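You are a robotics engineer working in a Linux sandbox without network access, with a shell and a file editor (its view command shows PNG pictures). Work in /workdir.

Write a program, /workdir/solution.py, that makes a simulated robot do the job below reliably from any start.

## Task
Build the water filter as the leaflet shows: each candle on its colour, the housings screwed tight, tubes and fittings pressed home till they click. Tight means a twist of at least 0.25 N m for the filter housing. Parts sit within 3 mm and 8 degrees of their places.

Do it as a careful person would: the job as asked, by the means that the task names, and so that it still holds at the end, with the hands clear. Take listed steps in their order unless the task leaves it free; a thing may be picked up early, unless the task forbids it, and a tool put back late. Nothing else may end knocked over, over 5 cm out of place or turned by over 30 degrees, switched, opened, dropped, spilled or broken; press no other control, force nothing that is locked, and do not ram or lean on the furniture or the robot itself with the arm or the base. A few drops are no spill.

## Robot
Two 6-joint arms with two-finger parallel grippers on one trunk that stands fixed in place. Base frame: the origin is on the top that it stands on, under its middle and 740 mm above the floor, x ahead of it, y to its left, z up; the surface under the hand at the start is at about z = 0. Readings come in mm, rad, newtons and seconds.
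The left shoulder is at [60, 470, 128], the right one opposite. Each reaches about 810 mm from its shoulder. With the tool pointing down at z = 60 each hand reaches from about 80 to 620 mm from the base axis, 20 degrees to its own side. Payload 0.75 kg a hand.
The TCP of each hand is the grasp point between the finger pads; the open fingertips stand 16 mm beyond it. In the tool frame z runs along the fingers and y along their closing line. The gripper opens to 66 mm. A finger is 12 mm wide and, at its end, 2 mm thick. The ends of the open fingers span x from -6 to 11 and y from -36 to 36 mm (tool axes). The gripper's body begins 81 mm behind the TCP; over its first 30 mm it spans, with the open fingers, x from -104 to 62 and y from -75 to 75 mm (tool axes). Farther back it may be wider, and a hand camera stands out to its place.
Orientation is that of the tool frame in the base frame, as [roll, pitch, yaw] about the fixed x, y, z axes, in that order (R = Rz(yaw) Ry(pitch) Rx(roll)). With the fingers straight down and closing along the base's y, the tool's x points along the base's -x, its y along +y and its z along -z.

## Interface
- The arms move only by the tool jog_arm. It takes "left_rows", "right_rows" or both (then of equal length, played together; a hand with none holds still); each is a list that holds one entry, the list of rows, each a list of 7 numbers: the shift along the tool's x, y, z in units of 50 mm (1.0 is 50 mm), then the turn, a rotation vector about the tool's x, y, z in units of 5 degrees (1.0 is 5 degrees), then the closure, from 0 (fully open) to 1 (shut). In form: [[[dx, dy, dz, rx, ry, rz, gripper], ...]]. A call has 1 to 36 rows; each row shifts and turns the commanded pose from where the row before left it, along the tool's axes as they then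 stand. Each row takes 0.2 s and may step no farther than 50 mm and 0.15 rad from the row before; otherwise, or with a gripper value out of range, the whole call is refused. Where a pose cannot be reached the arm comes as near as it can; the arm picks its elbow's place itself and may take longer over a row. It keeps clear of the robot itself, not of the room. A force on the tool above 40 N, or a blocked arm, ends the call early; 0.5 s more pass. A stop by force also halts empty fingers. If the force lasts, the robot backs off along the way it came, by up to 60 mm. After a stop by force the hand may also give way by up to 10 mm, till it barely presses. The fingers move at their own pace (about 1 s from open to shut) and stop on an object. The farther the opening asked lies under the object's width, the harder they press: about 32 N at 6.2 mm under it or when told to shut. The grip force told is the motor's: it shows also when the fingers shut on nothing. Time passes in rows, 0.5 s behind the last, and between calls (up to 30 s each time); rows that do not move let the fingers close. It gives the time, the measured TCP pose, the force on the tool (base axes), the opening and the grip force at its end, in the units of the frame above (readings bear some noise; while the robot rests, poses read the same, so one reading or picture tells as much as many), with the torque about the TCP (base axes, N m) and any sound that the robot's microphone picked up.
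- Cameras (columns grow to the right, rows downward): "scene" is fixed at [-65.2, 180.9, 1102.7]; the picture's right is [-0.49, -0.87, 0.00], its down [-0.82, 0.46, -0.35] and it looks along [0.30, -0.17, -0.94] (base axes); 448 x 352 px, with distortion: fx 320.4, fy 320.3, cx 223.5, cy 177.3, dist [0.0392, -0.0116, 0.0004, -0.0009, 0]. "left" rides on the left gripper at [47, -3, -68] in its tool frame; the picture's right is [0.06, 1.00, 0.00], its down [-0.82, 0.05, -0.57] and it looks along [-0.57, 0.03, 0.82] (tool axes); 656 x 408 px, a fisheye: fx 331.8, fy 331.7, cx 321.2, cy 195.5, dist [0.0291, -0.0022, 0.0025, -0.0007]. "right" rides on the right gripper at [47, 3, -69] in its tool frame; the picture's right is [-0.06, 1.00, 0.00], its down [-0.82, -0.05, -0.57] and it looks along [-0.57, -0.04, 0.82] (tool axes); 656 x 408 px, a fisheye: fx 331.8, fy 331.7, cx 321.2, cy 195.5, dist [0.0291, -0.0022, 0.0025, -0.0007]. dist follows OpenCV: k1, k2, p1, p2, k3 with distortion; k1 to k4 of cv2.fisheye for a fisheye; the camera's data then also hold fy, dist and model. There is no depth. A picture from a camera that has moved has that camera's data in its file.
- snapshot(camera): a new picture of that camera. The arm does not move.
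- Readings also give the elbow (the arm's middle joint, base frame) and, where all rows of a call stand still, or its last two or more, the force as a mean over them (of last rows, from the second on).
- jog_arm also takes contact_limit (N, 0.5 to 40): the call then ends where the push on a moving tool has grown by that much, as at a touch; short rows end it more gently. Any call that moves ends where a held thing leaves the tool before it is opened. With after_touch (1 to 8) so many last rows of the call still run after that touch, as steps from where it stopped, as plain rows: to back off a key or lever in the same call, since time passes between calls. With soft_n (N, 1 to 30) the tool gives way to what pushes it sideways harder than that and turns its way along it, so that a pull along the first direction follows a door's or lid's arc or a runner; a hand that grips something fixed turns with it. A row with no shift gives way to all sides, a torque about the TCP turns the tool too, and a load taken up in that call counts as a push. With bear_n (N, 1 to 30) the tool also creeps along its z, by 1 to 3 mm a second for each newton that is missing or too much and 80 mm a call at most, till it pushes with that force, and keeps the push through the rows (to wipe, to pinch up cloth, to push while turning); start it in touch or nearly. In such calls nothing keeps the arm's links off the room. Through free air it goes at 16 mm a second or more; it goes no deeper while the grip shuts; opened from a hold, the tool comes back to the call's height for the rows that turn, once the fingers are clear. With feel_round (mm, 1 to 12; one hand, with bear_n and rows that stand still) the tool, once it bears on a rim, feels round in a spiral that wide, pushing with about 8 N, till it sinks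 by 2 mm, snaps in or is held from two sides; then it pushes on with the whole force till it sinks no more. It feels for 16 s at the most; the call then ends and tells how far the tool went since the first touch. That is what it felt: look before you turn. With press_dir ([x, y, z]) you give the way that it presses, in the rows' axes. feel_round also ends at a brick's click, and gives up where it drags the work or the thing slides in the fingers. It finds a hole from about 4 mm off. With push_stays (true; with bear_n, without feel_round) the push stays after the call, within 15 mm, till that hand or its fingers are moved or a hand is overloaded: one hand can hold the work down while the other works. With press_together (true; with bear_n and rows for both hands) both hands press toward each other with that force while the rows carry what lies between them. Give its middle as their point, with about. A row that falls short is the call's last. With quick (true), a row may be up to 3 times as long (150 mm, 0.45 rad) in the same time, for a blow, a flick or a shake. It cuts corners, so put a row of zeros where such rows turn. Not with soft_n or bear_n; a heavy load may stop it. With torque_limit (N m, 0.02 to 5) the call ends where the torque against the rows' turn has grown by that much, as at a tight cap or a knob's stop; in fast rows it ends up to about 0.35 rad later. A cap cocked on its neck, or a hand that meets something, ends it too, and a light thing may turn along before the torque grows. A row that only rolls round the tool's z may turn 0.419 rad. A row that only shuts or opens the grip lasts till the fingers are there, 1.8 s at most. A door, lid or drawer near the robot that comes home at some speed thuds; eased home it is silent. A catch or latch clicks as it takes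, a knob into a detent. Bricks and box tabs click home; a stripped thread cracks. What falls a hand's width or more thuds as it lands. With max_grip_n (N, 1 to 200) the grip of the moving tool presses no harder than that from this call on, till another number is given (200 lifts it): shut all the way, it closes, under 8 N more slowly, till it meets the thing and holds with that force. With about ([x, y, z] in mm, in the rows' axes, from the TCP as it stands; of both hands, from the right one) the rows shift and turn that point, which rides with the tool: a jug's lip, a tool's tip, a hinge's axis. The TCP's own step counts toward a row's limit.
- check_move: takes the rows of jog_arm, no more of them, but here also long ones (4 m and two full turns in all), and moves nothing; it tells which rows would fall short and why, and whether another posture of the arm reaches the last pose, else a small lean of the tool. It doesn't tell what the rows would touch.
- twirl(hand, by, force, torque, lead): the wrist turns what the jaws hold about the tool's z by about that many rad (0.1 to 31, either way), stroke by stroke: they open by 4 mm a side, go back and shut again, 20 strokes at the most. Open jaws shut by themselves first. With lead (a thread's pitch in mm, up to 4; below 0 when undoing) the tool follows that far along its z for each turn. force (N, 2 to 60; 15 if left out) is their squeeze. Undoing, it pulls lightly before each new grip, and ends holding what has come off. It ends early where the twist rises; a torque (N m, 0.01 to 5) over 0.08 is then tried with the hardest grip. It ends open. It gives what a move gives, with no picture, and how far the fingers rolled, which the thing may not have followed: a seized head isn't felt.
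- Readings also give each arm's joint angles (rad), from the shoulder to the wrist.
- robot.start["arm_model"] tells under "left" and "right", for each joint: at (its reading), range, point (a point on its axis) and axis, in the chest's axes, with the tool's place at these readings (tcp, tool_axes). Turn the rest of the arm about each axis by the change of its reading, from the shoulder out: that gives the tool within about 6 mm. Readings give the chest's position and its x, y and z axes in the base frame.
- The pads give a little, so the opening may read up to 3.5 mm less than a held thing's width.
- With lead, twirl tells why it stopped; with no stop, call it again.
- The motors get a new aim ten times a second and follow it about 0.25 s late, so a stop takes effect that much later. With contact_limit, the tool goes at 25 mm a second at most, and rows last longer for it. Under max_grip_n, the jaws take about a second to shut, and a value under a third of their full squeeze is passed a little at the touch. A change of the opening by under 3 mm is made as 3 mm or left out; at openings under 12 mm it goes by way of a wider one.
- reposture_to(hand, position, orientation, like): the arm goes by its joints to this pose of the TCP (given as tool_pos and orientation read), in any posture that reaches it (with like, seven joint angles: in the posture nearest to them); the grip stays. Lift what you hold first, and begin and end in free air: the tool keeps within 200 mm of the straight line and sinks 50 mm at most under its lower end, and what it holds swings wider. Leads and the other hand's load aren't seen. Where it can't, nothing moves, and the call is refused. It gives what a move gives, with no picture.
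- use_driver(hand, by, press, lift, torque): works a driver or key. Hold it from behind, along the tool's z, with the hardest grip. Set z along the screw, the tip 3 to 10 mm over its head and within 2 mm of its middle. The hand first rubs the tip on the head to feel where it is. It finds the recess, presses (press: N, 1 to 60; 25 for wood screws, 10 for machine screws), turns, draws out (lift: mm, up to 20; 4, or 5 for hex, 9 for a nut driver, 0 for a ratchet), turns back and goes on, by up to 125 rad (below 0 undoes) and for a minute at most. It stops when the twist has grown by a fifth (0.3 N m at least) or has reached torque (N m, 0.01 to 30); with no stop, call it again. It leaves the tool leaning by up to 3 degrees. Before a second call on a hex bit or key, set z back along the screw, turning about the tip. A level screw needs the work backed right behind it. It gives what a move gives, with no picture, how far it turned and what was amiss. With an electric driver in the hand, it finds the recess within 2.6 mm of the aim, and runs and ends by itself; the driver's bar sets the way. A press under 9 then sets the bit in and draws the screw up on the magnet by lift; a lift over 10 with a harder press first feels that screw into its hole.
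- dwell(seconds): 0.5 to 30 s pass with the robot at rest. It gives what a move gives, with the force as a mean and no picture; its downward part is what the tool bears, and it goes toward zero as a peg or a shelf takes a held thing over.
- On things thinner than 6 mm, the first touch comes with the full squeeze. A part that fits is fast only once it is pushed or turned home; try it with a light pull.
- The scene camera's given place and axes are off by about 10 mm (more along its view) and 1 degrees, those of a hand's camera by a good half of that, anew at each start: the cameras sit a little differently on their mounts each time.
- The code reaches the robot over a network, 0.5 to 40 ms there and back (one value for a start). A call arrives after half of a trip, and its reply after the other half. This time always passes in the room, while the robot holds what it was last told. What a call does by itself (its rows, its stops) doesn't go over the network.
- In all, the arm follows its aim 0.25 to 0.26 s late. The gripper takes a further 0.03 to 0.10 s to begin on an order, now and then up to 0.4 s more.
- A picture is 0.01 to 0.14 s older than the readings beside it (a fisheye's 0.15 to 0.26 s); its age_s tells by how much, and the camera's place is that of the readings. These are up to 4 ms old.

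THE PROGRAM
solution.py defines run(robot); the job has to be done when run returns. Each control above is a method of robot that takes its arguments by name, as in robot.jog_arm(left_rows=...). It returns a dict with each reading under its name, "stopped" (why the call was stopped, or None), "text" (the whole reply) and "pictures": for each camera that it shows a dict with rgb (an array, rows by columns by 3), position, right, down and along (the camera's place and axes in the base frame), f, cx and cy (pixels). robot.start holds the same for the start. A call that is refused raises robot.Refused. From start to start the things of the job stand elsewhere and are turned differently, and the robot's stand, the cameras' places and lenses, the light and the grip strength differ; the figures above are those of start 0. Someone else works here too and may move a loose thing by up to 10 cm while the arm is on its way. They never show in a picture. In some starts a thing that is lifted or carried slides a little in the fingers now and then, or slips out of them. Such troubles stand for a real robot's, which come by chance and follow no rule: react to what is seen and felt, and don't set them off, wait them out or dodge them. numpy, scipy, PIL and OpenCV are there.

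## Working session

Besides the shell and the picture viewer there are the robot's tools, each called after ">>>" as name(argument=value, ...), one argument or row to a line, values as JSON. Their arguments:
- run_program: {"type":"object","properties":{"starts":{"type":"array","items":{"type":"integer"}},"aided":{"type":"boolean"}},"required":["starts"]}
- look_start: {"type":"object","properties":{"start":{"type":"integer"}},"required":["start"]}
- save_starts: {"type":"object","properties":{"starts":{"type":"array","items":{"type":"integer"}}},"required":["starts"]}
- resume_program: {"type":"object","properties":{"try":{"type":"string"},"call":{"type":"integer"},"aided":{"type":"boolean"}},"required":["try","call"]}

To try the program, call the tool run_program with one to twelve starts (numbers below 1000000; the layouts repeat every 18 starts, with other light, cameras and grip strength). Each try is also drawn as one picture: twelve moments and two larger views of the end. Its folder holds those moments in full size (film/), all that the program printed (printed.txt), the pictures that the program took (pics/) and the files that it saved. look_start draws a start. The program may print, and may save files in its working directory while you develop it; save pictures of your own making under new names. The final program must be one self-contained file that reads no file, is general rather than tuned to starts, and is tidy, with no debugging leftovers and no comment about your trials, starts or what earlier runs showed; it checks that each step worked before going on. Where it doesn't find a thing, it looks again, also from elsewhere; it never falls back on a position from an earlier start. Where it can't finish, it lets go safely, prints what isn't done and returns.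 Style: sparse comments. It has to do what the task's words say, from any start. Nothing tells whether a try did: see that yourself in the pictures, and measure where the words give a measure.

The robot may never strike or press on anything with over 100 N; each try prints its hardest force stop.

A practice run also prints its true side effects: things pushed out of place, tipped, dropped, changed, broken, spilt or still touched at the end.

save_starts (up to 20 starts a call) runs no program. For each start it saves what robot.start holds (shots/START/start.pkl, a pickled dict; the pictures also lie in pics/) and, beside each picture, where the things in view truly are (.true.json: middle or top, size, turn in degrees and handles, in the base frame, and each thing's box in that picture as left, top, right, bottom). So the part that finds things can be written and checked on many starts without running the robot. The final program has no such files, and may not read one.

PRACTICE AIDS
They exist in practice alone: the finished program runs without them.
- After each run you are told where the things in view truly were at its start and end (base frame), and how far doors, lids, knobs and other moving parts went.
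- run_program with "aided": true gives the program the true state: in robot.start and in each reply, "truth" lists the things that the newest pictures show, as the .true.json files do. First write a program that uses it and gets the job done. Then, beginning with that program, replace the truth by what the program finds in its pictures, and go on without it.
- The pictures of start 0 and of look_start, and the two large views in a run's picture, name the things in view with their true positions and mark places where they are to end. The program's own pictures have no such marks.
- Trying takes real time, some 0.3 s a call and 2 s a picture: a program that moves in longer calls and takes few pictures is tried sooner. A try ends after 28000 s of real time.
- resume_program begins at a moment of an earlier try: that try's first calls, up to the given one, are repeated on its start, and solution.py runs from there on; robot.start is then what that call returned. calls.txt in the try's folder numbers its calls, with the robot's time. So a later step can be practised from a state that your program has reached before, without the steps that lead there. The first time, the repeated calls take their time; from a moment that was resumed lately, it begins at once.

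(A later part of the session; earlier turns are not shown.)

View /workdir/v/a.png

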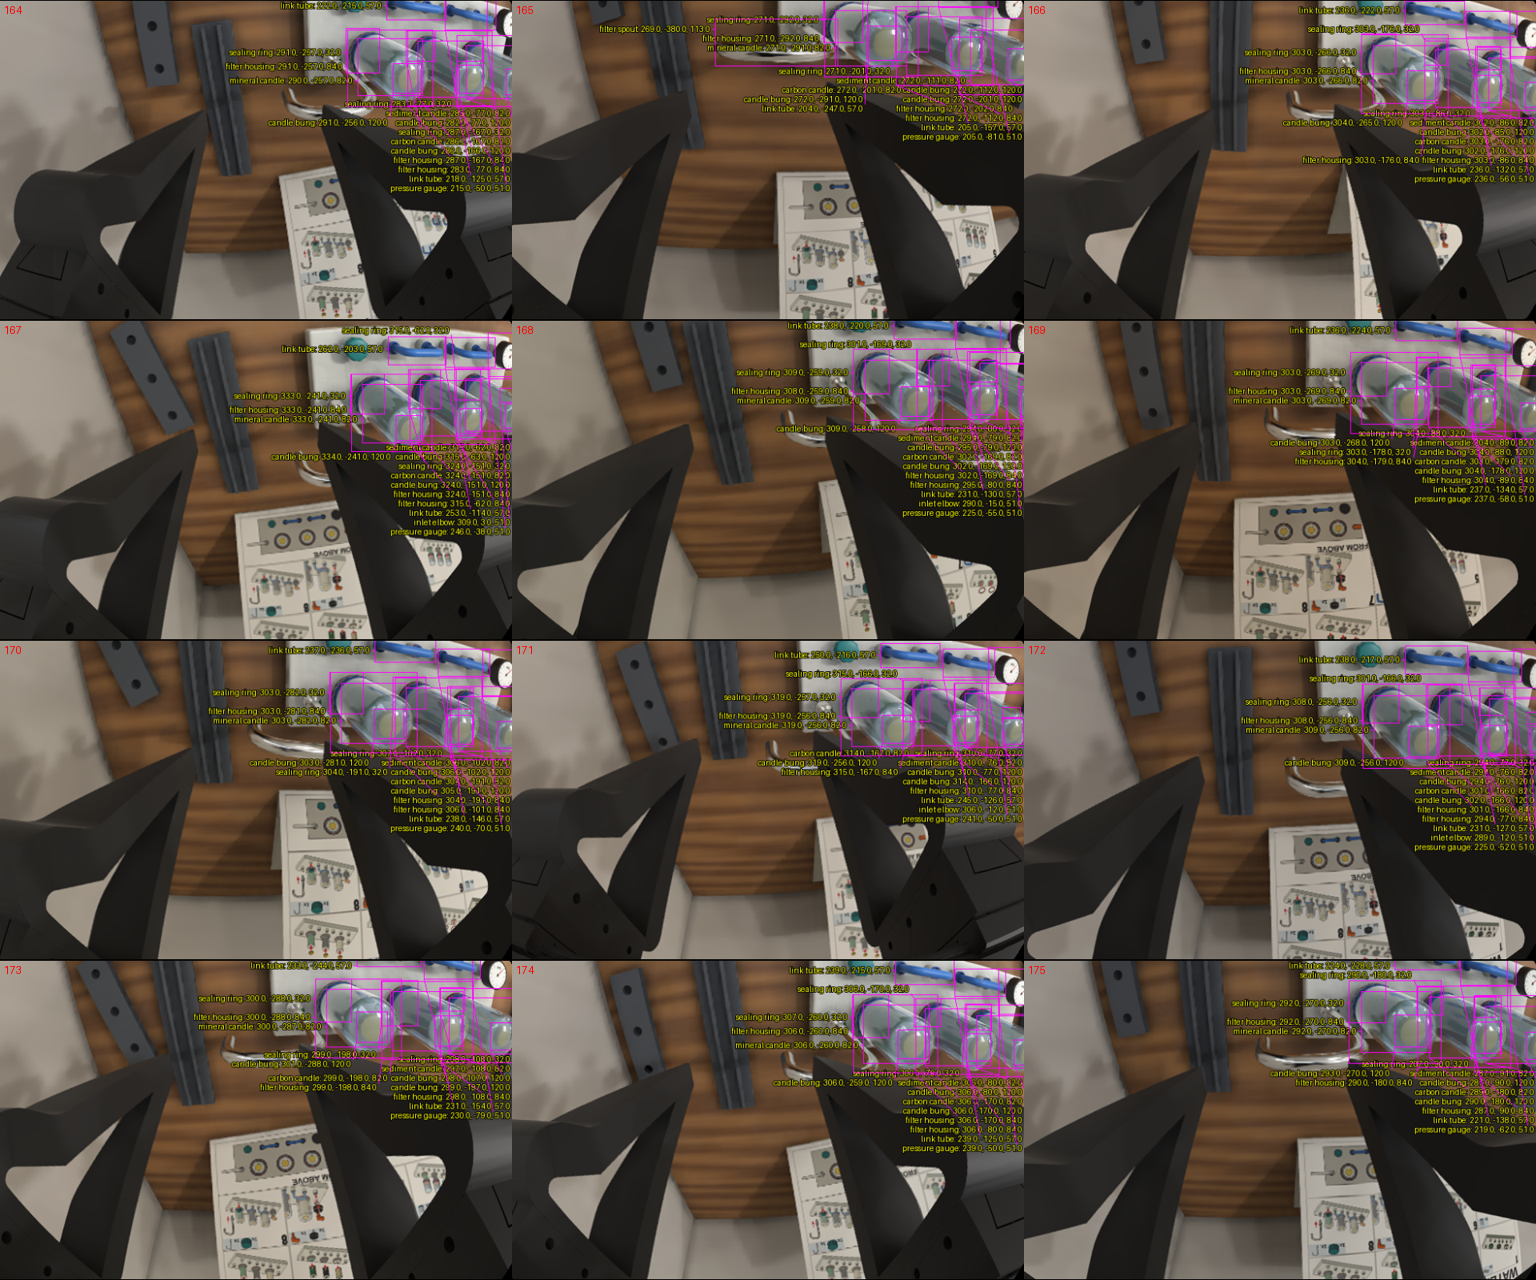

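```bash
cd /workdir && sed -n 345,700p src/f_job.py
```

```text
        off = to_vec(inv(arm.tool @ pads) @ part.T @ G @ pads)
        log(' at', dg(from_vec(off)), arm.force)
        if np.linalg.norm(off[:3]) > 5:
            raise Trouble('the hand does not get to the %s' % part.name)
        part.hold, part.width, part.place = pads @ from_vec(off * [1, 0, 1, 0, 1, 0]) @ inv(G @ pads), hold.width, place
        part.fitted, part.moved, part.mishaps, part.source = False, True, 0, part.slide @ part.T
        self.loads[arm], arm.heard = part, ''
        arm.grip(0, max_grip_n=hold.squeeze)
        log(' width', arm.width, arm.reply[arm.side + '_finger_force'])
        self.check_hold(arm)
        if part.slide[:3, 3].any():
            slide, part.slide = part.slide, np.eye(4)
            arm.reach(slide @ arm.tool, stride=7)

    def take(self, arm, part, way):
        self.grasp(arm, part, way)
        arm.reach(shift(z=way.hold.draw + 15) @ arm.tool, stride=8)
        self.check_hold(arm)

    def rests(self, arm, part):
        """Places on the bare table for a part, the better the more upright it is and the easier it is taken from there."""
        room, fitter = self.room, self.right if self.loads[self.right] in (None, part) else self.left
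        fitter = arm if part.sort == 'gauge' else fitter
        hand, posts, places = hand_points(min(HOLDS[part.sort].opening + 10, OPEN)), room.posts(part), []

        def efforts(arm, spot, lean):
            poses = [hand_at(spot + 20 * UP, yaw, lean) for yaw in range(0, 360, 36)]
            return np.minimum([cost(room, arm, [T, T @ shift(z=-50)], hand, posts, 200, True) for T in poses], 200)

        spots = sorted(room.bare_spots(),
                       key=lambda bare: np.sort(efforts(fitter, bare[0], 45))[:4].mean() + min(efforts(arm, bare[0], 25)) - 3 * bare[1])
        for (rank, (spot, _)), tilt in product(enumerate(spots[:1 + part.relays]), FALLEN[part.name].rests):
            slant = 0 if tilt == 180 and part.sort == 'candle' else tilt
            idle = (slant == 180) * (200 if rank < part.relays else 40 * part.relays)
            for (k, effort), face in product(enumerate(efforts(fitter, spot, slant % 180 / 2)), (0, 180) if part.sort in FLAT else ROLLED):
                T = turn('z', 36 * k) @ turn('y', -tilt) @ turn('z', face)
                T = pose(p=spot - [*part.middle(T)[:2, 3], part.lowest(T)]) @ T
                places.append((15 + 5 * rank + slant / 3 + idle + min(effort, 40 + effort / 20), inv(room.head) @ T))
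        return sorted(places, key=lambda place: place[0])

    def lay_down(self, arm, part):
        """Puts the held part on the bare table, to take it afresh."""
        room, hand = self.room, hand_points(min(part.width + 12, OPEN))

        def effort(penalty, place):
            T = room.head @ place @ inv(part.hold)
            return penalty + cost(room, arm, [T, T @ shift(z=-40), shift(z=35) @ T], hand, room.posts(part), low=True)

        for _, place in sorted(self.rests(arm, part), key=lambda rest: effort(*rest))[:8]:
            rest = room.head @ place
            way = route(room, arm, shift(z=35) @ rest @ inv(part.hold), part)
            if way:
                break
        log(' lay', self.robot.n, rest[:3, 3], tilt_of(rest))
        follow(arm, way)
        self.see_hold(arm, arm.look())
        arm.move(shift(z=12) @ rest @ inv(part.hold), rest @ inv(part.hold), stride=4, contact_limit=25)
        self.let_go(arm)
        part.fallen, part.relays, part.tried = True, part.relays + 1, part.tried[:1]
        self.recover(arm)

    def set_aside(self, part):
        arm = self.right
        self.use(arm)
        self.find(arm, part)
        way = self.plan(arm, part, [rest for rest in self.rests(arm, part) if tilt_of(rest[1]) < 1], True)
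        log(' aside', self.robot.n, part.name, part.T[:3, 3])
        self.take(arm, part, way)
        self.lay_down(arm, part)
        part.fallen = part.lost = part.moved = tilt_of(part.T) > 10
        part.tried, part.relays = [], 0

    def make_room(self, arm, part):
        """Frees a fallen part that is hemmed in: sets a loose neighbour aside, or else pushes it out with the shut fingertips."""
        room, points = self.room, apply(part.T, part.points(4))
        hardship = next(hardships(room, arm, part, [0 * UP]))
        log(' hardship', self.robot.n, hardship)
        if hardship < 35 or part.shoves > 5:
            return False
        part.shoves += 1
        gaps = {other: post_gaps(points, other.posts()).min() for other in room.standing(part)
                if other.sort in TALL and not other.fitted and len(other.tried) < 2}
        if min(gaps.values(), default=np.inf) < 35:
            self.set_aside(min(gaps, key=gaps.get))
            return True
        shove = plan_shove(room, arm, part, hardship - 10 if hardship < 900 else 1000)
        if shove:
            arm.grip(0, max_grip_n=200)
            travel(room, arm, shove[0] @ shift(z=-45))
            arm.move(shove[0], stride=4, contact_limit=20)
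            log(' shoving', self.robot.n, dg(inv(shove[0]) @ arm.tool), arm.force)
            arm.move(pose(p=shove[1]) @ arm.tool, stride=4, contact_limit=20)
            log(' shoved', dg(inv(shove[0]) @ arm.tool), arm.force)
            self.recover(arm)
        return shove is not None

    def holds(self, arm):
        width = self.loads[arm].width
        return abs(arm.width - width) < min(4, .5 * width)

    def check_hold(self, arm):
        part = self.loads[arm]
        if not self.holds(arm):
            raise Trouble('the %s is not in the fingers' % part.name)
        part.T = arm.tool @ part.hold

    def see_hold(self, arm, picture):
        """Learns how the part lies in the fingers now; tells whether that could be made out."""
        self.check_hold(arm)
        part, pads = self.loads[arm], shift(4, 0, 7)
        model = placed(part.kind.whole or part.model or part.kind.model, inv(pads) @ part.hold)
        sigma = PLAY_IN_HAND.get(part.sort, spread((1, .3, 1), (.3, 2, .5)))
        slips = [turn('y', sign * angle) for angle in (10, 22, 35, 48) for sign in (1, -1)]
        slips += [shift(x, 0, z) for x, z in ((0, 4), (4, 0), (-4, 0), (0, -4), (0, 9), (4, 5))]
        if part.sort == 'spout':
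            slips += [pose(p=-way * part.hold[:3, 2]) @ turn('y', angle) for way in (7, 14, 21, 28) for angle in (0, -10, 10, -20)]
        found = refine(picture, model, arm.tool @ pads, sigma, (16, 10, 6, 3, 2), slips, .75)
        if found.hits < .6 * found.tried:
            slips += [turn(axis, angle) for axis in 'xz' for angle in (12, -12, 25, -25, 40, -40)]
            rolled = refine(picture, model, arm.tool @ pads, spread((3, 1, 3), 6), (24, 16, 10, 6, 3, 2), slips, .75)
            log(' rolled', self.robot.n, dg(inv(arm.tool @ pads) @ rolled.T), rolled.hits, rolled.tried, 'not', found.hits)
            found = rolled if rolled.hits > 1.25 * found.hits else found
        log(' hand', self.robot.n, dg(inv(arm.tool @ pads) @ found.T), found.hits, found.tried)
        clear = found.hits > .35 * found.tried
        if clear:
            part.hold = inv(arm.tool) @ found.T @ inv(pads) @ part.hold
        part.T = arm.tool @ part.hold
        return clear

    def see_head(self, picture, part):
        """The head as it stands in this picture, which is truer close by than the arm's own reckoning."""
        room = self.room
        picture = picture.behind(room.screens(part) + ([] if part.sort == 'ring' else list(part.posts() + [0, 0, 1, 0, 0])))
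        nudges = around(5) + around(12, 8)
        found = refine(picture, room.assembly, room.head, spread((3, 3, 1), (.15, .15, .5)), (14, 8, 5, 3, 2), nudges, .5)
        log(' head', dg(inv(room.head) @ found.T), found.hits, found.tried)
        if found.tried < 30:
            return room.head
        room.head_lost = found.hits < max((.2 if part.mishaps else .35) * found.tried, 15)
        if room.head_lost:
            raise Trouble('the head is not where it was')
        if apart(found.T @ part.place, room.head @ part.place) > 2.5 and found.hits > 50:
            room.move_head(found.T)
        return found.T

    def find_head_again(self, arm):
        room = self.room
        travel(room, arm, vantage(room, arm, apply(room.head, [-30, 100 * (arm is self.left), 0]), 370), self.loads[arm])
        picture = arm.look()
        nudges = [step @ turn('z', yaw) for k in range(7) for step in around(17 * k, max(6 * k, 1)) for yaw in (0, 8, -8)]
        found = refine(picture, room.assembly, room.head, spread((15, 15, 1), (.2, .2, 6)), (16, 8, 4, 2), nudges, .5)
        log(' head again', self.robot.n, dg(inv(room.head) @ found.T), found.hits, found.tried)
        if found.hits > max(.3 * found.tried, 80):
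            room.move_head(found.T)
        room.head_lost = False

    def hover(self, arm, place, height, aside=(0, 0)):
        """Holds the part over its place; returns that place as seen from there."""
        part = self.loads[arm]
        self.check_hold(arm)
        arm.reach(self.room.head @ shift(*aside, height) @ place @ inv(part.hold), stride=10)
        picture = arm.look()
        clear, T = self.see_hold(arm, picture), shift(z=SOCKETS[part.sort].free) @ self.room.head @ place @ inv(part.hold)
        spare = self.room.spare(T, hand_points(arm.width), self.room.posts(part))
        log(' spare', round(spare, 1))
        if not (clear and spare > -6 and arm.joints_for(T) is not None):
            part.lost = True
            raise Trouble('the %s sits badly in the fingers' % part.name)
        return self.see_head(picture, part) @ place

    def height(self, arm, seat):
        return (inv(seat) @ arm.tool @ self.loads[arm].hold)[2, 3]

    def is_in(self, arm, part, seat, height):
        """Whether the held part has clicked, or else looks to be in its socket below some height."""
        if 'snap' in arm.heard:
            return True
        self.see_hold(arm, arm.look())
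        off = inv(seat) @ part.T
        log(' seen', dg(off), nt(self, part, seat))
        return off[2, 3] < height and np.hypot(*off[:2, 3]) < 6.5 and tilt_of(off) < 12

    def sink(self, arm, part, seat):
        """Lowers the held part onto its socket, and feels for the opening if it lands on the rim."""
        socket = SOCKETS[part.sort]
        entry, inside = socket.entry, socket.entry - socket.sure
        for level in (entry - 3.5, max(entry - 8, 3)):
            arm.move(seat @ shift(z=level) @ inv(part.hold), stride=3)
            log(' in', dg(inv(seat) @ arm.tool @ part.hold), arm.force)
            if not inside < self.height(arm, seat) < level + 1.5:
                break
        for force in (9, 12) if part.sort == 'bung' else ():
            if self.height(arm, seat) > inside:
                arm.bear(-force * UP, part.hold[:3, 3])
                log(' borne', dg(inv(seat) @ arm.tool @ part.hold), arm.force)
        if self.height(arm, seat) > inside and part.sort != 'bung':
            arm.push(5, bear_n=5, feel_round=4, press_dir=[float(v) for v in -arm.tool[2, :3]])
            log(' felt', dg(inv(seat) @ arm.tool @ part.hold), arm.force)

    def enter(self, arm, part):
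        """Brings the held part into its socket."""
        socket = SOCKETS[part.sort]
        self.carry(arm)
        for nudge in [np.eye(4)] * 2 + around(1.5, 3):
            seat = self.hover(arm, part.place, socket.entry + 8, socket.aside)
            if any(socket.aside):
                arm.reach(seat @ shift(z=socket.entry + 8) @ inv(part.hold), stride=8)
            arm.settle(seat @ nudge @ shift(z=socket.entry + 2.5) @ inv(part.hold), part.hold[:3, 3], .7, 1.2)
            log(' over', self.robot.n, dg(inv(seat) @ arm.tool @ part.hold), nt(self, part, seat))
            arm.heard = ''
            self.sink(arm, part, seat @ nudge)
            if self.is_in(arm, part, seat, socket.entry - socket.sure + .5):
                return seat
            arm.move(shift(z=socket.entry + 8 - self.height(arm, seat)) @ arm.tool, stride=5)
        raise Trouble('the %s does not go in' % part.name)

    def press(self, arm, part, seat):
        """Presses the held part straight down, ever harder, till it clicks or is home."""
        clicks = SOCKETS[part.sort].clicks
        while self.height(arm, seat) > 4:
            before = self.height(arm, seat)
            arm.move(seat @ shift(z=max(before - 7, 1.5)) @ inv(part.hold), stride=3.5)
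            log(' down', dg(inv(seat) @ arm.tool @ part.hold), arm.force)
            if self.height(arm, seat) > before - 2.5:
                break
        for force in (12, 16, 20, 24, 28, 31, 34, 36):
            arm.bear(-force * UP, part.hold[:3, 3])
            height = self.height(arm, seat)
            log(' press', force, dg(inv(seat) @ arm.tool @ part.hold), arm.force, arm.heard, nt(self, part, seat))
            home = 'snap' in arm.heard and force >= 20 if clicks else force >= 24 and height < .8
            if home or height < (-9 if part.sort == 'spout' else -3.5):
                break
        arm.bear(-2 * UP, part.hold[:3, 3])
        if clicks and not self.is_in(arm, part, seat, 8):
            raise Trouble('the %s has missed its socket' % part.name)

    def hook(self, arm, part):
        """Hooks the ring's far side over its boss and draws it snug, so that it falls home when let go."""
        grip = unit(apply(inv(part.hold), [3.75, 0, 13]) * [1, 1, 0])
        dip = pose(p=26 * grip) @ pose(rot(np.radians(8) * np.cross(grip, UP))) @ pose(p=-26 * grip)
        travel(self.room, arm, shift(z=44) @ self.room.head @ part.place @ dip @ inv(part.hold), part)
        seat = self.hover(arm, part.place @ dip, 32) @ inv(dip)
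        level = DISC + 2.2 - part.place[2, 3] - apply(inv(part.hold), [(-1.2, 0, 15), (8.7, 0, 15)])[:, 2].min()
        for slack, height, within in ((3, 7, 1.), (3, 0, 1.5), (-1, 0, .6)):
            arm.settle(seat @ pose(p=(level + height) * UP - slack * grip) @ dip @ inv(part.hold), part.hold[:3, 3], within, 1., 5)
            log(' hook', self.robot.n, dg(inv(seat) @ arm.tool @ part.hold), grip, arm.force)
        self.check_hold(arm)

    def cover(self, arm, part):
        """Lowers a housing over its candle onto the thread."""
        travel(self.room, arm, shift(z=112) @ self.room.head @ part.place @ inv(part.hold), part)
        seat = self.hover(arm, part.place, 106, SOCKETS['housing'].aside)
        arm.reach(seat @ shift(z=104) @ inv(part.hold), stride=15)
        arm.settle(seat @ shift(z=97) @ inv(part.hold), part.hold[:3, 3], 1.5, 3)
        arm.reach(*(seat @ shift(z=height) @ inv(part.hold) for height in (75, 45)), stride=8)
        seat = self.hover(arm, part.place, 20)
        arm.settle(seat @ shift(z=13.7) @ inv(part.hold), part.hold[:3, 3], .6, 2)
        log(' over', self.robot.n, dg(inv(seat) @ arm.tool @ part.hold), arm.force)
        arm.move(seat @ shift(z=5.7) @ inv(part.hold), stride=3, wait=1)
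        log(' in', dg(inv(seat) @ arm.tool @ part.hold), arm.force)
        if (inv(seat) @ arm.tool @ part.hold)[2, 3] > 12.7:
            raise Trouble('the housing does not get down to its thread')
        return seat

    def screw(self, arm, seat):
        """Turns a housing down stroke by stroke: briskly at first, slowly near the end of its thread."""
        heading = heading_to(arm, seat[:3, 3])
        turned, stroke, brisk = 0., 2.4, 2 * np.pi * TURNS - .9
        arm.reach(hand_at(apply(seat, [0, 0, 90]), np.degrees(np.arctan2(-arm.tool[0, 1], arm.tool[1, 1]))))
        while turned < 2 * np.pi * (TURNS + 1):
            start = hand_at(apply(seat, [0, 0, 82.7 + PITCH * max(TURNS - turned / 2 / np.pi, 0)]), heading + np.degrees(stroke / 2))
            arm.reach(start)
            arm.settle(start, (0, 0, 0), 1, 3, 3)
            if abs(arm.grip(0, max_grip_n=200) - HOLDS['housing'].width) > 4:
                raise Trouble('the housing is not in the fingers')
            first, stopped = arm.q[5], None
            quick = np.clip(brisk - turned, 0, stroke)
            for angle, step in ((quick, .3), (stroke - quick, .035)):
                n = int(np.ceil(angle / step))
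                if n and not stopped:
                    row = [0., 0., float(PITCH * angle / n / 2 / np.pi / 50), 0., 0., float(np.degrees(angle / n) / 5), 1.]
                    stopped = arm.jog([row] * n, torque_limit=.2)['stopped']
            turned += arm.q[5] - first
            log(' turn', self.robot.n, round(np.degrees(turned)), dg(inv(start) @ arm.tool), arm.force, arm.torque, nt(self, 'housing', seat))
            if stopped:
                for _ in range(12):
                    arm.jog([[0., 0., 0., 0., 0., .15, 1.]] + arm.still(3))
                    log('   tight', dg(inv(start) @ arm.tool), arm.torque, nt(self, 'housing', seat))
                    if arm.torque[2] > TIGHT:
                        arm.grip(OPEN)
                        return
            arm.grip(OPEN)
        self.reseat(arm, seat, heading)
        raise Trouble('the housing does not come tight')

    def reseat(self, arm, seat, heading):
        """A housing that spins freely has missed its thread: lifts it a little and sets it down again."""
        T = hand_at(apply(seat, [0, 0, 80]), heading)
        arm.reach(T)
        arm.settle(T, (0, 0, 0), 1, 2, 4)
        arm.grip(0)
        arm.move(shift(z=15) @ T, stride=3)
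        arm.settle(shift(z=15) @ T, (0, 0, 80), .7, 6, 4)
        arm.move(shift(z=6) @ T, stride=2, wait=1)
        log(' reseated', dg(inv(T) @ arm.tool), arm.force, nt(self, 'housing', seat))
        arm.grip(OPEN)

    def let_go(self, arm):
        part = self.loads[arm]
        part.T, part.hold, self.loads[arm] = arm.tool @ part.hold, None, None
        arm.grip(min(max(arm.width, part.width) + 12, OPEN))

    def inspect(self, arm, part, leeway=0.):
        """Draws back and tells whether a part is home: by its click, or else by how it looks."""
        room, socket = self.room, SOCKETS[part.sort]
        arm.back_off(80 if part.sort == 'spout' else 40)
        part.T = room.head @ part.place
        if socket.clicks and 'snap' in arm.heard:
            log(' AFTER snap', self.robot.n, nt(self, part, part.T))
            return True
        if part.sort == 'ring':
            arm.move(pose(p=(part.T - arm.tool)[:3, 3] * [1, 1, 0]) @ arm.tool)
        arm.grip(OPEN)
        picture = arm.look()
        head = self.see_head(picture, part)
        screens = room.screens(part) + (list(posts_at(head, HEAD_POSTS)) if part.sort == 'ring' else [])
        nudges = [shift(z=6), shift(z=12), *around(4)]
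        found = refine(picture.behind(screens), part.kind.model, head @ part.place, spread(3, 4), nudges=nudges, enough=.5)
        off = inv(head @ part.place) @ found.T
        log(' AFTER', part.sort, self.robot.n, dg(off), found.hits, found.tried, nt(self, part, found.T), arm.heard)
        if part.sort == 'housing':
            room.move_head(head)
        part.T = room.head @ part.place @ off
        there = found.hits > .35 * found.tried and np.hypot(*off[:2, 3]) < 4
        part.fitted = there or part.sort == 'housing'
        part.lost = not part.fitted
        height, tilt = {'ring': (1.7, 4), 'bung': (1., 6)}.get(part.sort, (2., 6))
        return there and off[2, 3] < height + leeway and tilt_of(off) < tilt and not socket.clicks

    def poise(self, arm, part, poses):
        """Brings the shut fingers over the best of some poses; returns that pose as seen from there."""
        posts, hand = self.room.posts(part), hand_points(0)
        T = min(poses, key=lambda T: (tilt_of(T @ DOWN) / 5) ** 2 + cost(self.room, arm, [T, shift(z=25) @ T], hand, posts))
        arm.closure = .5
        travel(self.room, arm, shift(z=25) @ T)
        T = inv(self.room.head) @ T
        T = self.see_head(arm.look(), part) @ T
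        arm.grip(0, max_grip_n=200)
        return T

    def tamp(self, arm, part):
        """Presses a part that stands too high home with the fingertips."""
        socket, seat = SOCKETS[part.sort], self.room.head @ part.place
        top = apply(seat, socket.top)
        T = self.poise(arm, part, [hand_at(top, yaw_of(seat) + yaw, lean) @ shift(-3.75, 0, -15)
                                   for yaw in HOLDS[part.sort].yaws for lean in (0, 10, 20)])
```

```bash
cd /workdir && sed -n 700,1000p src/f_job.py; sed -n 1,160p src/f_job.py
```

```text
                                   for yaw in HOLDS[part.sort].yaws for lean in (0, 10, 20)])
        arm.settle(pose(p=apply(part.T, socket.top) - top + 4 * UP) @ T, within=.7)
        arm.move(T, stride=3)
        foot = apply(inv(T), seat[:3, 3])
        for force in (10, 17, 24, 30, 34, 36) if socket.clicks else (10, 17, 24, 30):
            if 'snap' not in arm.heard and arm.tool[2, 3] > T[2, 3] - 4:
                arm.bear(force * unit(seat[:3, 3] - top), foot)
                log(' tamp', force, dg(inv(T) @ arm.tool), arm.force, arm.heard, nt(self, part, seat))
        arm.bear(-2 * UP, foot)

    def nudge(self, arm, part):
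        """Strokes the high side of a ring that hangs askew outward and down over its boss."""
        out, middle = -unit(part.T[:3, 2] * [1, 1, 0]), (self.room.head @ part.place)[:3, 3] * [1, 1, 0]
        heading = np.degrees(np.arctan2(out[1], out[0]))
        T = self.poise(arm, part, [hand_at(middle + 22.5 * out + 55 * UP, heading + back + yaw) @ shift(edge, 0, -15)
                                   for back, edge in ((0, -8.7), (180, 1.2)) for yaw in (0, 25, -25)])
        arm.settle(T, within=.7, height=1.5)
        sunk = 8.5
        for outward in (1, 2.7, 3.5):
            arm.move(pose(p=outward * out - max(min(sunk + 1.5, 11.5), sunk) * UP) @ T, stride=3)
            sunk = T[2, 3] - arm.tool[2, 3]
            log(' nudge', dg(inv(T) @ arm.tool), arm.force, nt(self, part, T))
        if sunk > 9.3:
            arm.bear(0 * UP, [3.75, 0, 15])
            arm.settle(pose(p=2.8 * out - 7.5 * UP) @ T, within=.7, height=1.5, tries=4)
            arm.move(pose(p=3.8 * out - 17 * UP) @ T, stride=3)
            log(' nudge', dg(inv(T) @ arm.tool), arm.force, nt(self, part, T))

    def fetch(self, arm, part, place):
        """Gets a part into the hand, fit to go to its place; tells whether that needs no further step."""
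        if part.lost:
            if part.hold is not None:
                self.lay_down(arm, part)
            if not (part.sort == 'spout' and self.spout_stands(arm, part, place)):
                self.find_fallen(arm, part, place)
            return False
        if part.sort == 'spout' and not part.fallen:
            self.present_spout(part, place)
        elif not part.fallen:
            self.find(arm, part)
        part.lost = part.fallen or len(part.tried) > 1 + (part.sort == 'spout')
        way = direct = self.plan(arm, part, seats(part, place))
        if part.fallen and direct.effort > 60 + 50 * part.relays:
            relay = self.plan(arm, part, self.rests(arm, part), True)
            log(' relay?', direct.effort, relay.effort)
            way = relay if relay.effort < direct.effort + 10 else direct
        if part.fallen and way.effort + 20 * len(part.tried) > 115 and self.make_room(arm, part):
            return False
        self.take(arm, part, way)
        part.lost = way is not direct
        return way is direct

    def attempt(self, arm, part, place):
        """One step toward fitting a part, from wherever it is now; tells whether it is home."""
        part.fitted &= part.sort != 'spout'
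        if part.fitted and part.sort != 'housing':
            (self.nudge if part.sort == 'ring' else self.tamp)(arm, part)
            home = self.inspect(arm, part, .9 * (part.sort != 'ring'))
            part.fitted &= home or not SOCKETS[part.sort].clicks
            return home
        if (part.lost or part.hold is None and not part.fitted) and not self.fetch(arm, part, place):
            return False
        seat = self.room.head @ place
        if part.sort == 'ring':
            self.hook(arm, part)
        elif part.sort != 'housing':
            seat = self.enter(arm, part)
            if not faces_right(part, inv(place) @ part.place):
                self.let_go(arm)
                part.lies(shift(z=1) @ seat)
                part.lost = part.sort != 'spout'
                self.recover(arm)
                return False
            self.press(arm, part, seat)
        elif not part.fitted:
            seat = self.cover(arm, part)
        else:
            arm.closure = 0.
            travel(self.room, arm, hand_at(apply(seat, [0, 0, 135]), heading_to(arm, seat[:3, 3])))
        if not part.fitted:
            self.let_go(arm)
            part.fitted, part.fallen, part.model = True, False, None
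        if part.sort == 'housing':
            self.screw(arm, seat)
        return self.inspect(arm, part)

    def recover(self, arm):
        """Gets the hand out of the work after a mishap."""
        part = self.loads[arm]
        if part:
            arm.jog(arm.still(3))
            part.mishaps += 1
            part.lost |= part.mishaps > 1
            if not self.holds(arm):
                part.T, part.hold, self.loads[arm] = arm.tool @ part.hold, None, None
                part.lost |= np.linalg.norm((part.T - part.source)[:3, 3]) > 8
        if not self.loads[arm] and arm.tool[2, 3] < 150:
            arm.grip(min(arm.width + 10, OPEN))
            arm.back_off(30)
        if arm.tool[2, 3] < 215:
            arm.move(raised(arm, arm.tool, min(arm.tool[2, 3] + 110, 225)), stride=15)

    def put_back(self, arm):
        """Returns a held part to where it was taken from, or else lays it on the table."""
        part = self.loads[arm]
        if not part:
            return
        home, draw = part.source @ inv(part.hold), HOLDS[part.sort].draw
        way = route(self.room, arm, shift(z=draw + 15) @ home, part)
        if part.fallen or way is None or arm.joints_for(home) is None:
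            return self.lay_down(arm, part)
        follow(arm, way)
        arm.settle(shift(z=draw) @ home, part.hold[:3, 3])
        arm.move(home, stride=4, contact_limit=25)
        self.let_go(arm)
        self.recover(arm)

    def persist(self, step, failure, tries=5):
        """Repeats a step till it tells that it has worked, unless the arm keeps running into something."""
        self.right.stops = self.left.stops = 0
        for _ in range(tries):
            if self.busy.stops > 6:
                break
            try:
                if self.room.head_lost:
                    self.find_head_again(self.busy)
                if step():
                    return
            except (Trouble, self.robot.Refused):
                log(' TROUBLE', self.robot.n, sys.exc_info()[1])
                with suppress(Trouble):
                    self.recover(self.busy)
        raise Trouble(failure)

    def choose_arm(self, part, place):
        either = part.lost or part.fallen if part.sort == 'spout' else part.sort in IN_TRAY
        arms = [self.left, self.right] if either else [self.right]
        arms = [arm for arm in arms if self.loads[arm] is (None if part.hold is None else part)]
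        if len(arms) > 1 and part.T is not None:
            arms.sort(key=lambda arm: arm is not self.busy if part.fitted else np.linalg.norm(part.T[:3, 3] - arm.points[1]))
            if not (part.fitted or part.lost):
                arms.sort(key=lambda arm: self.plan(arm, part, seats(part, place)).effort)
        self.use(arms[0])
        return arms[0]

    def install(self, name, place):
        parts = [part for part in self.room.parts if part.name == name and not part.done]
        if name != 'bung':
            parts.sort(key=lambda part: np.inf if part.T is None else np.linalg.norm(part.T[:3, 3] - self.right.points[1]))
        part, self.right.heard, self.left.heard = parts[0], '', ''
        log('=====', part.name, self.robot.n, self.robot.t)
        self.persist(lambda: self.attempt(self.choose_arm(part, place), part, place), 'the %s could not be fitted' % name, 32)
        part.done = True

    def clear_way(self, name, place):
        if name == 'bung' and place[1, 3] > 0:
            self.persist(self.free_bungs, 'the bungs cannot be reached')
        if name == 'elbow':
            self.persist(self.fetch_spout, 'the spout cannot be taken', 20)

    def free_bungs(self):
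        """Slides the strip of bungs out of the corner beside the plinth; it is slid back with the last of them."""
        arm, parts = self.right, self.room.parts
        bungs = [part for part in parts if part.name == 'bung']
        places = seats(bungs[0], shift(z=SOCKETS['bung'].level))
        log('===== slide', self.robot.n)
        self.use(arm)
        for bung in bungs:
            if bung.T is None:
                self.find(arm, bung)
        bungs.sort(key=lambda bung: bung.T[0, 3])
        parts[:] = bungs + [part for part in parts if part not in bungs]
        self.find(arm, bungs[1])
        stands, way, efforts = [bung.T for bung in bungs], unit((bungs[2].T - bungs[0].T)[:3, 3] * [1, 1, 0]), {}
        for distance in range(0, 121, 20):
            for bung, T in zip(bungs, stands):
                bung.T = pose(p=distance * way) @ T
            efforts[distance] = self.plan(arm, bungs[0], places).effort + distance / 8 + 8 * (distance > 0)
            if efforts[distance] < 20 + distance / 8:
                break
        for bung, T in zip(bungs, stands):
            bung.T = T
        slide = pose(p=min(efforts, key=efforts.get) * way)
        log(' efforts', efforts)
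        if slide[:3, 3].any():
            bungs[2].slide = slide
            self.grasp(arm, bungs[2], self.plan(arm, bungs[2], places))
            self.let_go(arm)
            bungs[2].slide = inv(slide)
            for bung in bungs[:2]:
                bung.T = slide @ bung.T
        return True

    def fetch_spout(self):
        """The spout stands in the way of the elbow, so it is taken up before its turn."""
        spout, place = self.room.parts[-1], dict(STEPS)['spout']
        log('===== fetch spout', self.robot.n)
        if (spout.lost or spout.hold is None) and not self.fetch(self.choose_arm(spout, place), spout, place):
            return False
        self.use(self.left)
        return True

    def present_spout(self, spout, place):
        """The left hand turns the spout in its tray, so that the right hand can take it the way round that it needs."""
        left, right = self.left, self.right
        self.use(right if spout.moved and spout.T[1, 3] < 0 else left)
        if spout.moved:
            self.see_spout(self.busy, spout)
        else:
            self.find(left, next(part for part in self.room.parts if part.name == 'elbow'))
        stand, toward, efforts = spout.T, unit((right.points[1] - spout.T[:3, 3]) * [1, 1, 0]), {}

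        def turned(T, angle, distance):
            return upright(T[:3, 3] + distance * toward, angle) @ pose(T[:3, :3])

        for angle, distance in product((0, 25, 45, 65), (0, 15, 30)) if stand[1, 3] > 0 else [(0, 0)]:
            spout.T = turned(stand, angle, distance)
            efforts[angle, distance] = self.plan(right, spout, [(0, place)]).effort + angle / 15 + distance / 3 + 3 * (angle + distance > 0)
        spout.T = stand
        for change in np.array(sorted(efforts, key=efforts.get)):
            log(' turn spout', *change)
            if not change.any():
                break
            way = self.plan(left, spout, [(0, inv(self.room.head) @ turned(stand, *change))])
            if way.hold:
                self.use(left)
                self.grasp(left, spout, way)
                left.reach(*(shift(z=2) @ turned(spout.T, *share * change) @ inv(spout.hold) for share in np.linspace(0, 1, 15)))
                left.reach(shift(z=-2) @ left.tool)
                self.check_hold(left)
                self.let_go(left)
                left.back_off(80)
                self.see_spout(left, spout)
                break
        self.use(right)

    def finish(self):
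        """Puts back whatever is still held and takes both hands clear of the work."""
        for arm in sorted(self.loads, key=lambda arm: arm is not self.busy):
            for step in (self.recover, self.put_back, self.park):
                try:
                    step(arm)
                except (Trouble, self.robot.Refused) as trouble:
                    print('While clearing away:', trouble)


def run(robot):
    job, left_to_do = Job(robot), list(STEPS)
    try:
        job.persist(job.prepare, 'the work place cannot be made out', 3)
        while left_to_do:
            job.clear_way(*left_to_do[0])
            job.install(*left_to_do[0])
            left_to_do.pop(0)
        print('The water filter is built.')
    except (Trouble, robot.Refused) as trouble:
        print('Stopped: %s. Not fitted: %s.' % (trouble, ', '.join(name for name, _ in left_to_do)))
    if job.room.head is not None:
        job.finish()


# ---------------------------------------------------------------- taking parts

# How a part is held. low: height of the lowest fingertip on it; bite: from the fingertips to the middle of the contact;
# draw: the lift that frees it from its stand; leans: the best one first; spots: where the part's axis may lie in the tool.
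Hold = namedtuple('Hold', 'low bite width opening draw yaws leans banks rolls spots squeeze ease',
                  defaults=((0,), (0,), ((3.75, 0),), 200, 14))
ROLLS = 0, 18, -18, 36, -36
ROLLED = [side + roll for side in (0, 180) for roll in ROLLS]
HOLDS = {
    'ring': Hold(-.4, 3, 3.6, 17, 10, (0, 15, -15, 30, -30, 180, 165, -165, 150, -150), (0, 8, -8),
                 spots=((3.75, 26.1), (3.75, -26.1)), squeeze=14, ease=3),
    'candle': Hold(50, 12, 36.5, 56, 10, ROUND, (0, 10, 20, 30, 40)),
    'bung': Hold(10.5, 4, 22.5, 38, 18, ROUND, (0, 15, -15, 25, -25, 35, -35)),
    'housing': Hold(66, 12, 53, 66, 10, ROUND, (0, 8, 16, 24), spots=((1, 0),)),
    'tube': Hold(39, 8, 9, 28, 26, (90, -90), (0, 10, 20, 30, 40), (0, 10, -10, 20, -20)),
    'gauge': Hold(27.5, 7, 39, 56, 26, ROUND, (0, 10, 20, 30, 40)),
    'elbow': Hold(25, 8, 15, 32, 26, (90, -90), (0, 10, 20, 30, 40)),
    'knob': Hold(4, 7, 26, 42, 10, range(-180, 180, 36), (-25, -35, -15, 0, 15, 25, 35), ease=20),
    'spout': Hold(42, 8, 8, 30, 26, (-15, -5, -25), (42, 49), ease=7),
}
PLAY_IN_HAND = {'ring': spread(1, 3), 'tube': spread((1, .5, 1), (1.5, 2, 1.5)), 'spout': spread((3, .4, 3), (1, 4, 1))}
LYING = {
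    'candle': [dict(low=low, opening=opening, yaws=ROLLED) for low in (50, 28, 8) for opening in (56, 44)],
    'housing': [dict(low=low, yaws=ROLLED) for low in (66, 45, 24)],
    'bung': [dict(opening=opening, yaws=ROLLED) for opening in (38, 30)],
    'knob': [dict(opening=opening, yaws=ROLLED) for opening in (42, 34)],
    'gauge': [dict(opening=opening, yaws=ROLLED) for opening in (56, 47)],
    'tube': [dict(low=24, bite=3, width=58.5, opening=66),
             *(dict(low=low, bite=3, opening=opening, rolls=rolls, spots=((3.75, 25), (3.75, -25)), ease=9)
               for low, opening, rolls in ((24, 28, (0,)), (24, 18, ROLLS), (6, 18, ROLLS)))],
    'elbow': [dict(low=26, bite=5, width=30, opening=opening, spots=((3.75, -7 * side),), yaws=(90 - 90 * side,))
              for side in (1, -1) for opening in (48, 38)] + [dict(low=6, bite=3, width=9, opening=18, yaws=ROUND, ease=9)],
    'spout': [dict(opening=opening, yaws=ROLLED, leans=sign * np.array([52, 45, 60, 75, 90, 105, 120]), ease=14)
              for sign in (1, -1) for opening in (30, 21)],
}

# How a part goes in. level: its foot when seated; entry: how far above that it meets its socket; top: where fingertips can
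# press it; turns: those at which it fits; sure: how far it has to sink to be in; aside: from where its socket shows well;
# free: how far above its seat it is let go.
Socket = namedtuple('Socket', 'level entry top clicks turns sure aside free', defaults=(None, False, ROUND, 4.5, (0, 0), 0))
SOCKETS = {
    'ring': Socket(30.8, 14, free=17),
    'candle': Socket(DISC, 12, (0, 11, 75)),
    'bung': Socket(109.8, 9, (0, 0, 18), sure=2),
    'housing': Socket(34, 94, aside=(-45, 0)),
    'tube': Socket(29, 19, (0, 0, 53.5), True, (0, 180)),
    'gauge': Socket(29, 19, (0, 0, 43), True, (0,)),
    'elbow': Socket(29, 19, (0, 0, 41), True, (0,), aside=(20, 6)),
    'knob': Socket(35.5, 11, (0, 0, 19), True),
    'spout': Socket(29, 19, None, True, (0,), aside=(7, -24)),
}
ASKEW = {'gauge': ROUND, 'elbow': (45, -45, 135, -135), 'spout': range(-195, -20, 15)}
PITCH, TURNS, TIGHT = 3., 3., .6

# The leaflet: each part with its place on the head.
STEPS = [(name, shift(x, y, SOCKETS[name.split()[-1]].level) @ turn('z', 180 * (name == 'spout'))) for name, x, y in [
    *((colour + ' candle' if sort == 'candle' else sort, 0, y)
      for sort in ('ring', 'candle', 'bung', 'housing') for colour, y in BOSSES.items()),
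    ('tube', NEAR_ROW, -45), ('tube', NEAR_ROW, 45), ('gauge', NEAR_ROW, 120), ('elbow', 0, 147.9),
    ('spout', 0, -147.9), ('knob', NEAR_ROW, -120)]]


Way = namedtuple('Way', 'effort hold G place')


def faces_right(part, off):
    """Whether a part is turned as the leaflet shows; the dial of a gauge is read only while it stands."""
    turns, unread = SOCKETS[part.sort].turns, part.sort == 'gauge' and part.model is not None
    return turns is ROUND or not unread and any(abs(yaw_of(turn('z', yaw) @ off)) < 6 for yaw in turns)


def seats(part, place):
    """The turns in which a part may enter its socket. A fallen fitting can be stood there askew, to be turned afterwards."""
    turns = [turn('z', yaw) for yaw in (*SOCKETS[part.sort].turns, *(ASKEW.get(part.sort, ()) if part.fallen else ()))]
    return [(0 if faces_right(part, T) else 20 + abs(yaw_of(T)) / 4, place @ T) for T in turns]


def heading_to(arm, point):
    return np.degrees(np.arctan2(*(point - arm.points[1])[1::-1]))


def grasp_pose(hold, yaw, roll, lean, bank, spot):
    slant = np.radians(min(abs(lean), 90))
    height = hold.low + hold.bite * np.cos(slant) + 5 * np.sin(slant)
    return turn('z', yaw) @ hand_at([0, -spot[1], height], roll, lean, bank) @ shift(-spot[0], 0, hold.bite - 15)


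def holds_for(part):
    hold = HOLDS[part.sort]
    if part.sort == 'ring' and part.fallen:
        return [hold._replace(yaws=ROUND, leans=(0, 12, -12), banks=(0, 15, -15, 35, -35), opening=13, ease=6)]
    if part.sort == 'spout' and part.fallen and tilt_of(part.T) < 20:
        return [hold._replace(yaws=range(-30, 211, 15))]
    if not part.fallen or tilt_of(part.T) < 20:
        return [hold]
    leans = (0, *(sign * lean for sign in (1, -1) for lean in (10, 20, 30, 35, 40, 45, 50, 60, 75, 90, 105, 120, 130, 140)))
    level = hold._replace(yaws=(0, 180), leans=leans, banks=(0,))
    holds = [level._replace(**change) for change in LYING[part.sort]]
    if tilt_of(part.T) > 160:
        low = min(hold.low, FALLEN[part.name].middle - 5)
        return [holds[0]._replace(yaws=range(-180, 180, 18), leans=(*leans, 160, -160, 180), low=low)]
    return holds + [hold] if tilt_of(part.T) < 45 else holds


def grasps(part, hold):
    """The tool's poses on a part, each with a penalty for its slant and for how much the ground shortens its bite."""
    for bank, lean, spot, roll, yaw in product(hold.banks, hold.leans, hold.spots, hold.rolls, hold.yaws):
        G, short = grasp_pose(hold, yaw, roll, lean, bank, spot), 0.
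        A = part.T @ G
        if A[2, 2] > -.55:
            continue
        if part.fallen:
            tips = apply(A, list(product((-1.2, 8.7), (-hold.opening / 2, hold.opening / 2), [15])))
            short = max(max(part.lowest(part.T), 0) + .3 - tips[:, 2].min(), 0) / -A[2, 2]
        if short < hold.bite + 1:
            slant = min(((lean - hold.leans[0]) / hold.ease) ** 2, 15) + (bank / 10) ** 2 + abs(roll) / 3 + (2 * short / hold.bite) ** 2
            yield G @ shift(z=-short), slant + (30 * A[2, 1] ** 2 + 20 / (hold.opening - hold.width) if part.fallen else 0)


def shoves(room, part, way):
    """Poses from which the shut fingertips meet a part when they go this way, each with a penalty for its slant and its offset."""
    heading, middle, body = np.degrees(np.arctan2(way[1], way[0])), part.middle(part.T)[:3, 3], np.array(part.kind.posts, float)
    for offset in (0, 8, -8, 16, -16):
        line = apply(upright(middle, heading), [(ahead, offset, 0) for ahead in range(-120, 60, 3)])
        grounds = np.maximum(room.ground[cells_under(line)], part.lowest(part.T))
        for k in range(1, len(line) - 6):
            tips = line[k:k + 6] * [1, 1, 0] + (grounds[k - 1:k + 4].max() + 3.5) * UP
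            gaps = post_gaps(apply(inv(part.T), tips), body)
            if gaps[:4].min() > 0 >= gaps[4] and gaps[0] > 6:
                for yaw, lean in product(range(0, 360, 30), (0, 20, -20)):
                    yield hand_at(tips[0] - 1.5 * UP, heading + yaw, lean) @ shift(-3.75, 0, -15), (offset / 4) ** 2 + (lean / 10) ** 2


def hardships(room, arm, part, ways):
    """How hard it would be to take a fallen part from above, were it shifted in each of these ways."""
    takes = [(part.T @ G, hold.opening) for hold in holds_for(part) for G, _ in grasps(part, hold) if (part.T @ G)[2, 2] < -.9]
    takes, posts = [(A, hand_points(opening)) for A, opening in takes[::len(takes) // 12 + 1]], room.posts(part)
    for way in ways:
        least = 900
        for A, hand in takes:
            least = min(least, cost(room, arm, [pose(p=way) @ A], hand, posts, least, True))
        yield least + np.linalg.norm(way) / 5


def plan_shove(room, arm, part, bound):
    """The best push that leaves a fallen part easier to take: the pose to begin from and the way to go; None if there is none."""
    posts, shut, ways, best = room.posts(part), hand_points(0), list(room.free_ways(part)), None
    for effort, way in sorted(zip(hardships(room, arm, part, ways), ways), key=lambda scored: scored[0])[:40]:
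        way = unit(way) * min(np.linalg.norm(way) + 10, 55)
        for T, penalty in shoves(room, part, way) if effort < bound else ():
            stops = [pose(p=share * way) @ T for share in (0, .3, .6, 1)] + [T @ shift(z=-45)]
            total = effort + penalty + 3 * cost(room, arm, stops, shut, posts, (bound - effort - penalty) / 3, True)
            if total < bound:
                bound, best = total, (T, way)
    log(' shove', bound, best and best[1])
    return best
```

```bash
cd /workdir && cat sh.py; cat build.py; cat exp.py | head -80; python3 -m pyflakes solution.py 2>&1 | head; for d in runs/041_*; do echo $d $(ls $d/pics/*.png | wc -l); done; ls runs/041_start171/pics/*.png | sed 's/.*\///;s/.png//' | sort -n | tr '\n' ' '
```

```text
from off import *
import sys
def pic(a):
    s,n=a.split('/'); run=sorted(glob.glob('runs/*_start'+s))[-1]
    n=min(k for k in (int(f[-8:-4]) for f in glob.glob(run+'/p[0-9]*.pkl')) if k>=int(n)); p=P(run[5:],n); p.n='%s/%d'%(s,n); return p
if __name__=='__main__': mont([show(pic(a)) for a in sys.argv[2:]],int(sys.argv[1]),'v/a.png',min(1,2.5/int(sys.argv[1])))
import sys,glob,base64
s=''.join(open(f).read() for f in sorted(glob.glob('/workdir/src/*.py')))
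clean=''.join(l for l in s.splitlines(True) if not l.strip().startswith('log(') and not l.rstrip().endswith('#dev'))
open('/workdir/sol.py','w').write(s+'\ndef log(*a): pass\ndef nt(*a): pass\ndef dg(*a): pass\ndef noway(*a): pass\nimport sys\n')
if len(sys.argv)==1: s=clean
if len(sys.argv)>1:
    s+=open('/workdir/dev.py').read()
    for f in sys.argv[1:]:
        s+=open(f).read() if f.endswith('.py') else 'STATE = %r\n'%base64.b64encode(open(f,'rb').read())
open('/workdir/solution.py','w').write(s)
def run(robot):
    J=begin(robot); t0=time.time()
    def guard(f,*a):
        try: f(*a)
        except Exception as e:
            log('FAILED',f.__name__,a[:1],e if isinstance(e,Trouble) else traceback.format_exc())
            try:
                arm=J.busy; J.recover(arm); J.put_back(arm)
            except Exception:
                log(traceback.format_exc())
                if J.loads[arm]: J.let_go(arm)
            return True
    ps=J.persist
    def persist(step,f,n=5):
        n0=J.robot.n
        def limited():
            if J.robot.n>n0+330: raise RuntimeError('too long')
            return step()
        try: ps(limited,f,n)
        except RuntimeError: raise Trouble(f)
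    J.persist=persist
    n=sum(p.done for p in J.room.parts)
    for k,(name,place) in enumerate(STEPS):
        if k<n or J.robot.n>1850: continue
        guard(J.clear_way,name,place)
        if guard(J.install,name,place):
            p=max((p for p in J.room.parts if p.name==name and not p.done),key=lambda p:len(p.tried)+p.lost); p.done=True
            if name=='housing' and not p.fitted: J.room.parts.remove(p)
        checkpoint(J)
    guard(J.finish); log('END',J.robot.n,J.robot.t); pickle.dump(CALLS,open('calls.pkl','wb'))
python3.13: No module named pyflakes
runs/041_start164 129
runs/041_start165 136
runs/041_start166 138
runs/041_start167 129
runs/041_start168 135
runs/041_start169 132
runs/041_start170 138
runs/041_start171 171
runs/041_start172 134
runs/041_start173 138
runs/041_start174 128
runs/041_start175 146
000_left 000_right 000_scene 004_right 008_right 011_right 015_right 018_right 022_right 025_right 029_right 032_right 036_right 039_right 043_right 046_right 051_left 055_left 058_left 062_left 065_left 069_left 072_left 078_right 081_right 085_right 088_right 092_right 095_right 099_right 102_right 106_right 109_right 113_right 116_right 120_right 123_right 127_right 130_right 134_right 137_right 141_right 146_right 149_right 153_right 156_right 159_right 163_right 166_right 170_right 175_right 178_right 186_right 201_right 205_right 210_right 213_right 222_right 236_right 239_right 254_right 257_right 278_right 281_right 294_right 297_right 312_right 315_right 334_right 337_right 340_right 344_right 351_right 365_right 368_right 386_right 389_right 392_right 395_right 405_right 410_right 421_right 424_right 428_right 431_right 438_right 442_right 454_right 457_right 460_right 463_right 470_right 481_right 491_right 494_right 499_right 505_right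 508_right 515_right 527_right 538_right 541_right 544_right 547_right 554_right 559_right 570_right 573_right 576_right 579_right 587_right 591_right 602_right 605_right 608_right 611_right 623_right 629_right 694_right 697_right 700_right 703_right 710_right 716_right 774_right 777_right 780_right 783_right 786_right 789_right 792_right 800_right 806_right 874_right 877_right 880_right 883_right 894_right 899_right 911_left 914_left 917_left 924_left 932_left 944_left 947_left 950_left 957_left 969_left 981_left 984_left 987_left 997_left 1001_right 1004_right 1010_right 1013_left 1017_left 1020_left 1031_left 1038_left 1049_right 1052_right 1058_right 1070_right 1073_right 1076_right 1083_right 1095_right 1099_right 1106_right 
```

```bash
cd /workdir && cat > pm.py <<'E'
import sys,glob
from PIL import Image, ImageDraw
d=sorted(glob.glob('runs/*_start'+sys.argv[1]))[-1]; a,b=int(sys.argv[2]),int(sys.argv[3]); C=int(sys.argv[4]) if len(sys.argv)>4 else 6
num=lambda p:int(p.split('/')[-1].split('_')[0])
ps=[p for p in sorted(glob.glob(d+'/pics/*.png'),key=num) if a<=num(p)<=b]
W=1560//C;H=W*408//656
out=Image.new('RGB',(W*C,H*((len(ps)+C-1)//C)))
for i,p in enumerate(ps):
    im=Image.open(p).convert('RGB').resize((W,H)); ImageDraw.Draw(im).text((4,4),p.split('/')[-1][:-4],fill=(255,255,0))
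    out.paste(im,((i%C)*W,(i//C)*H))
out.save('v/a.png')
E
python3 pm.py 171 1 213 7
```

```text
(no output)
```

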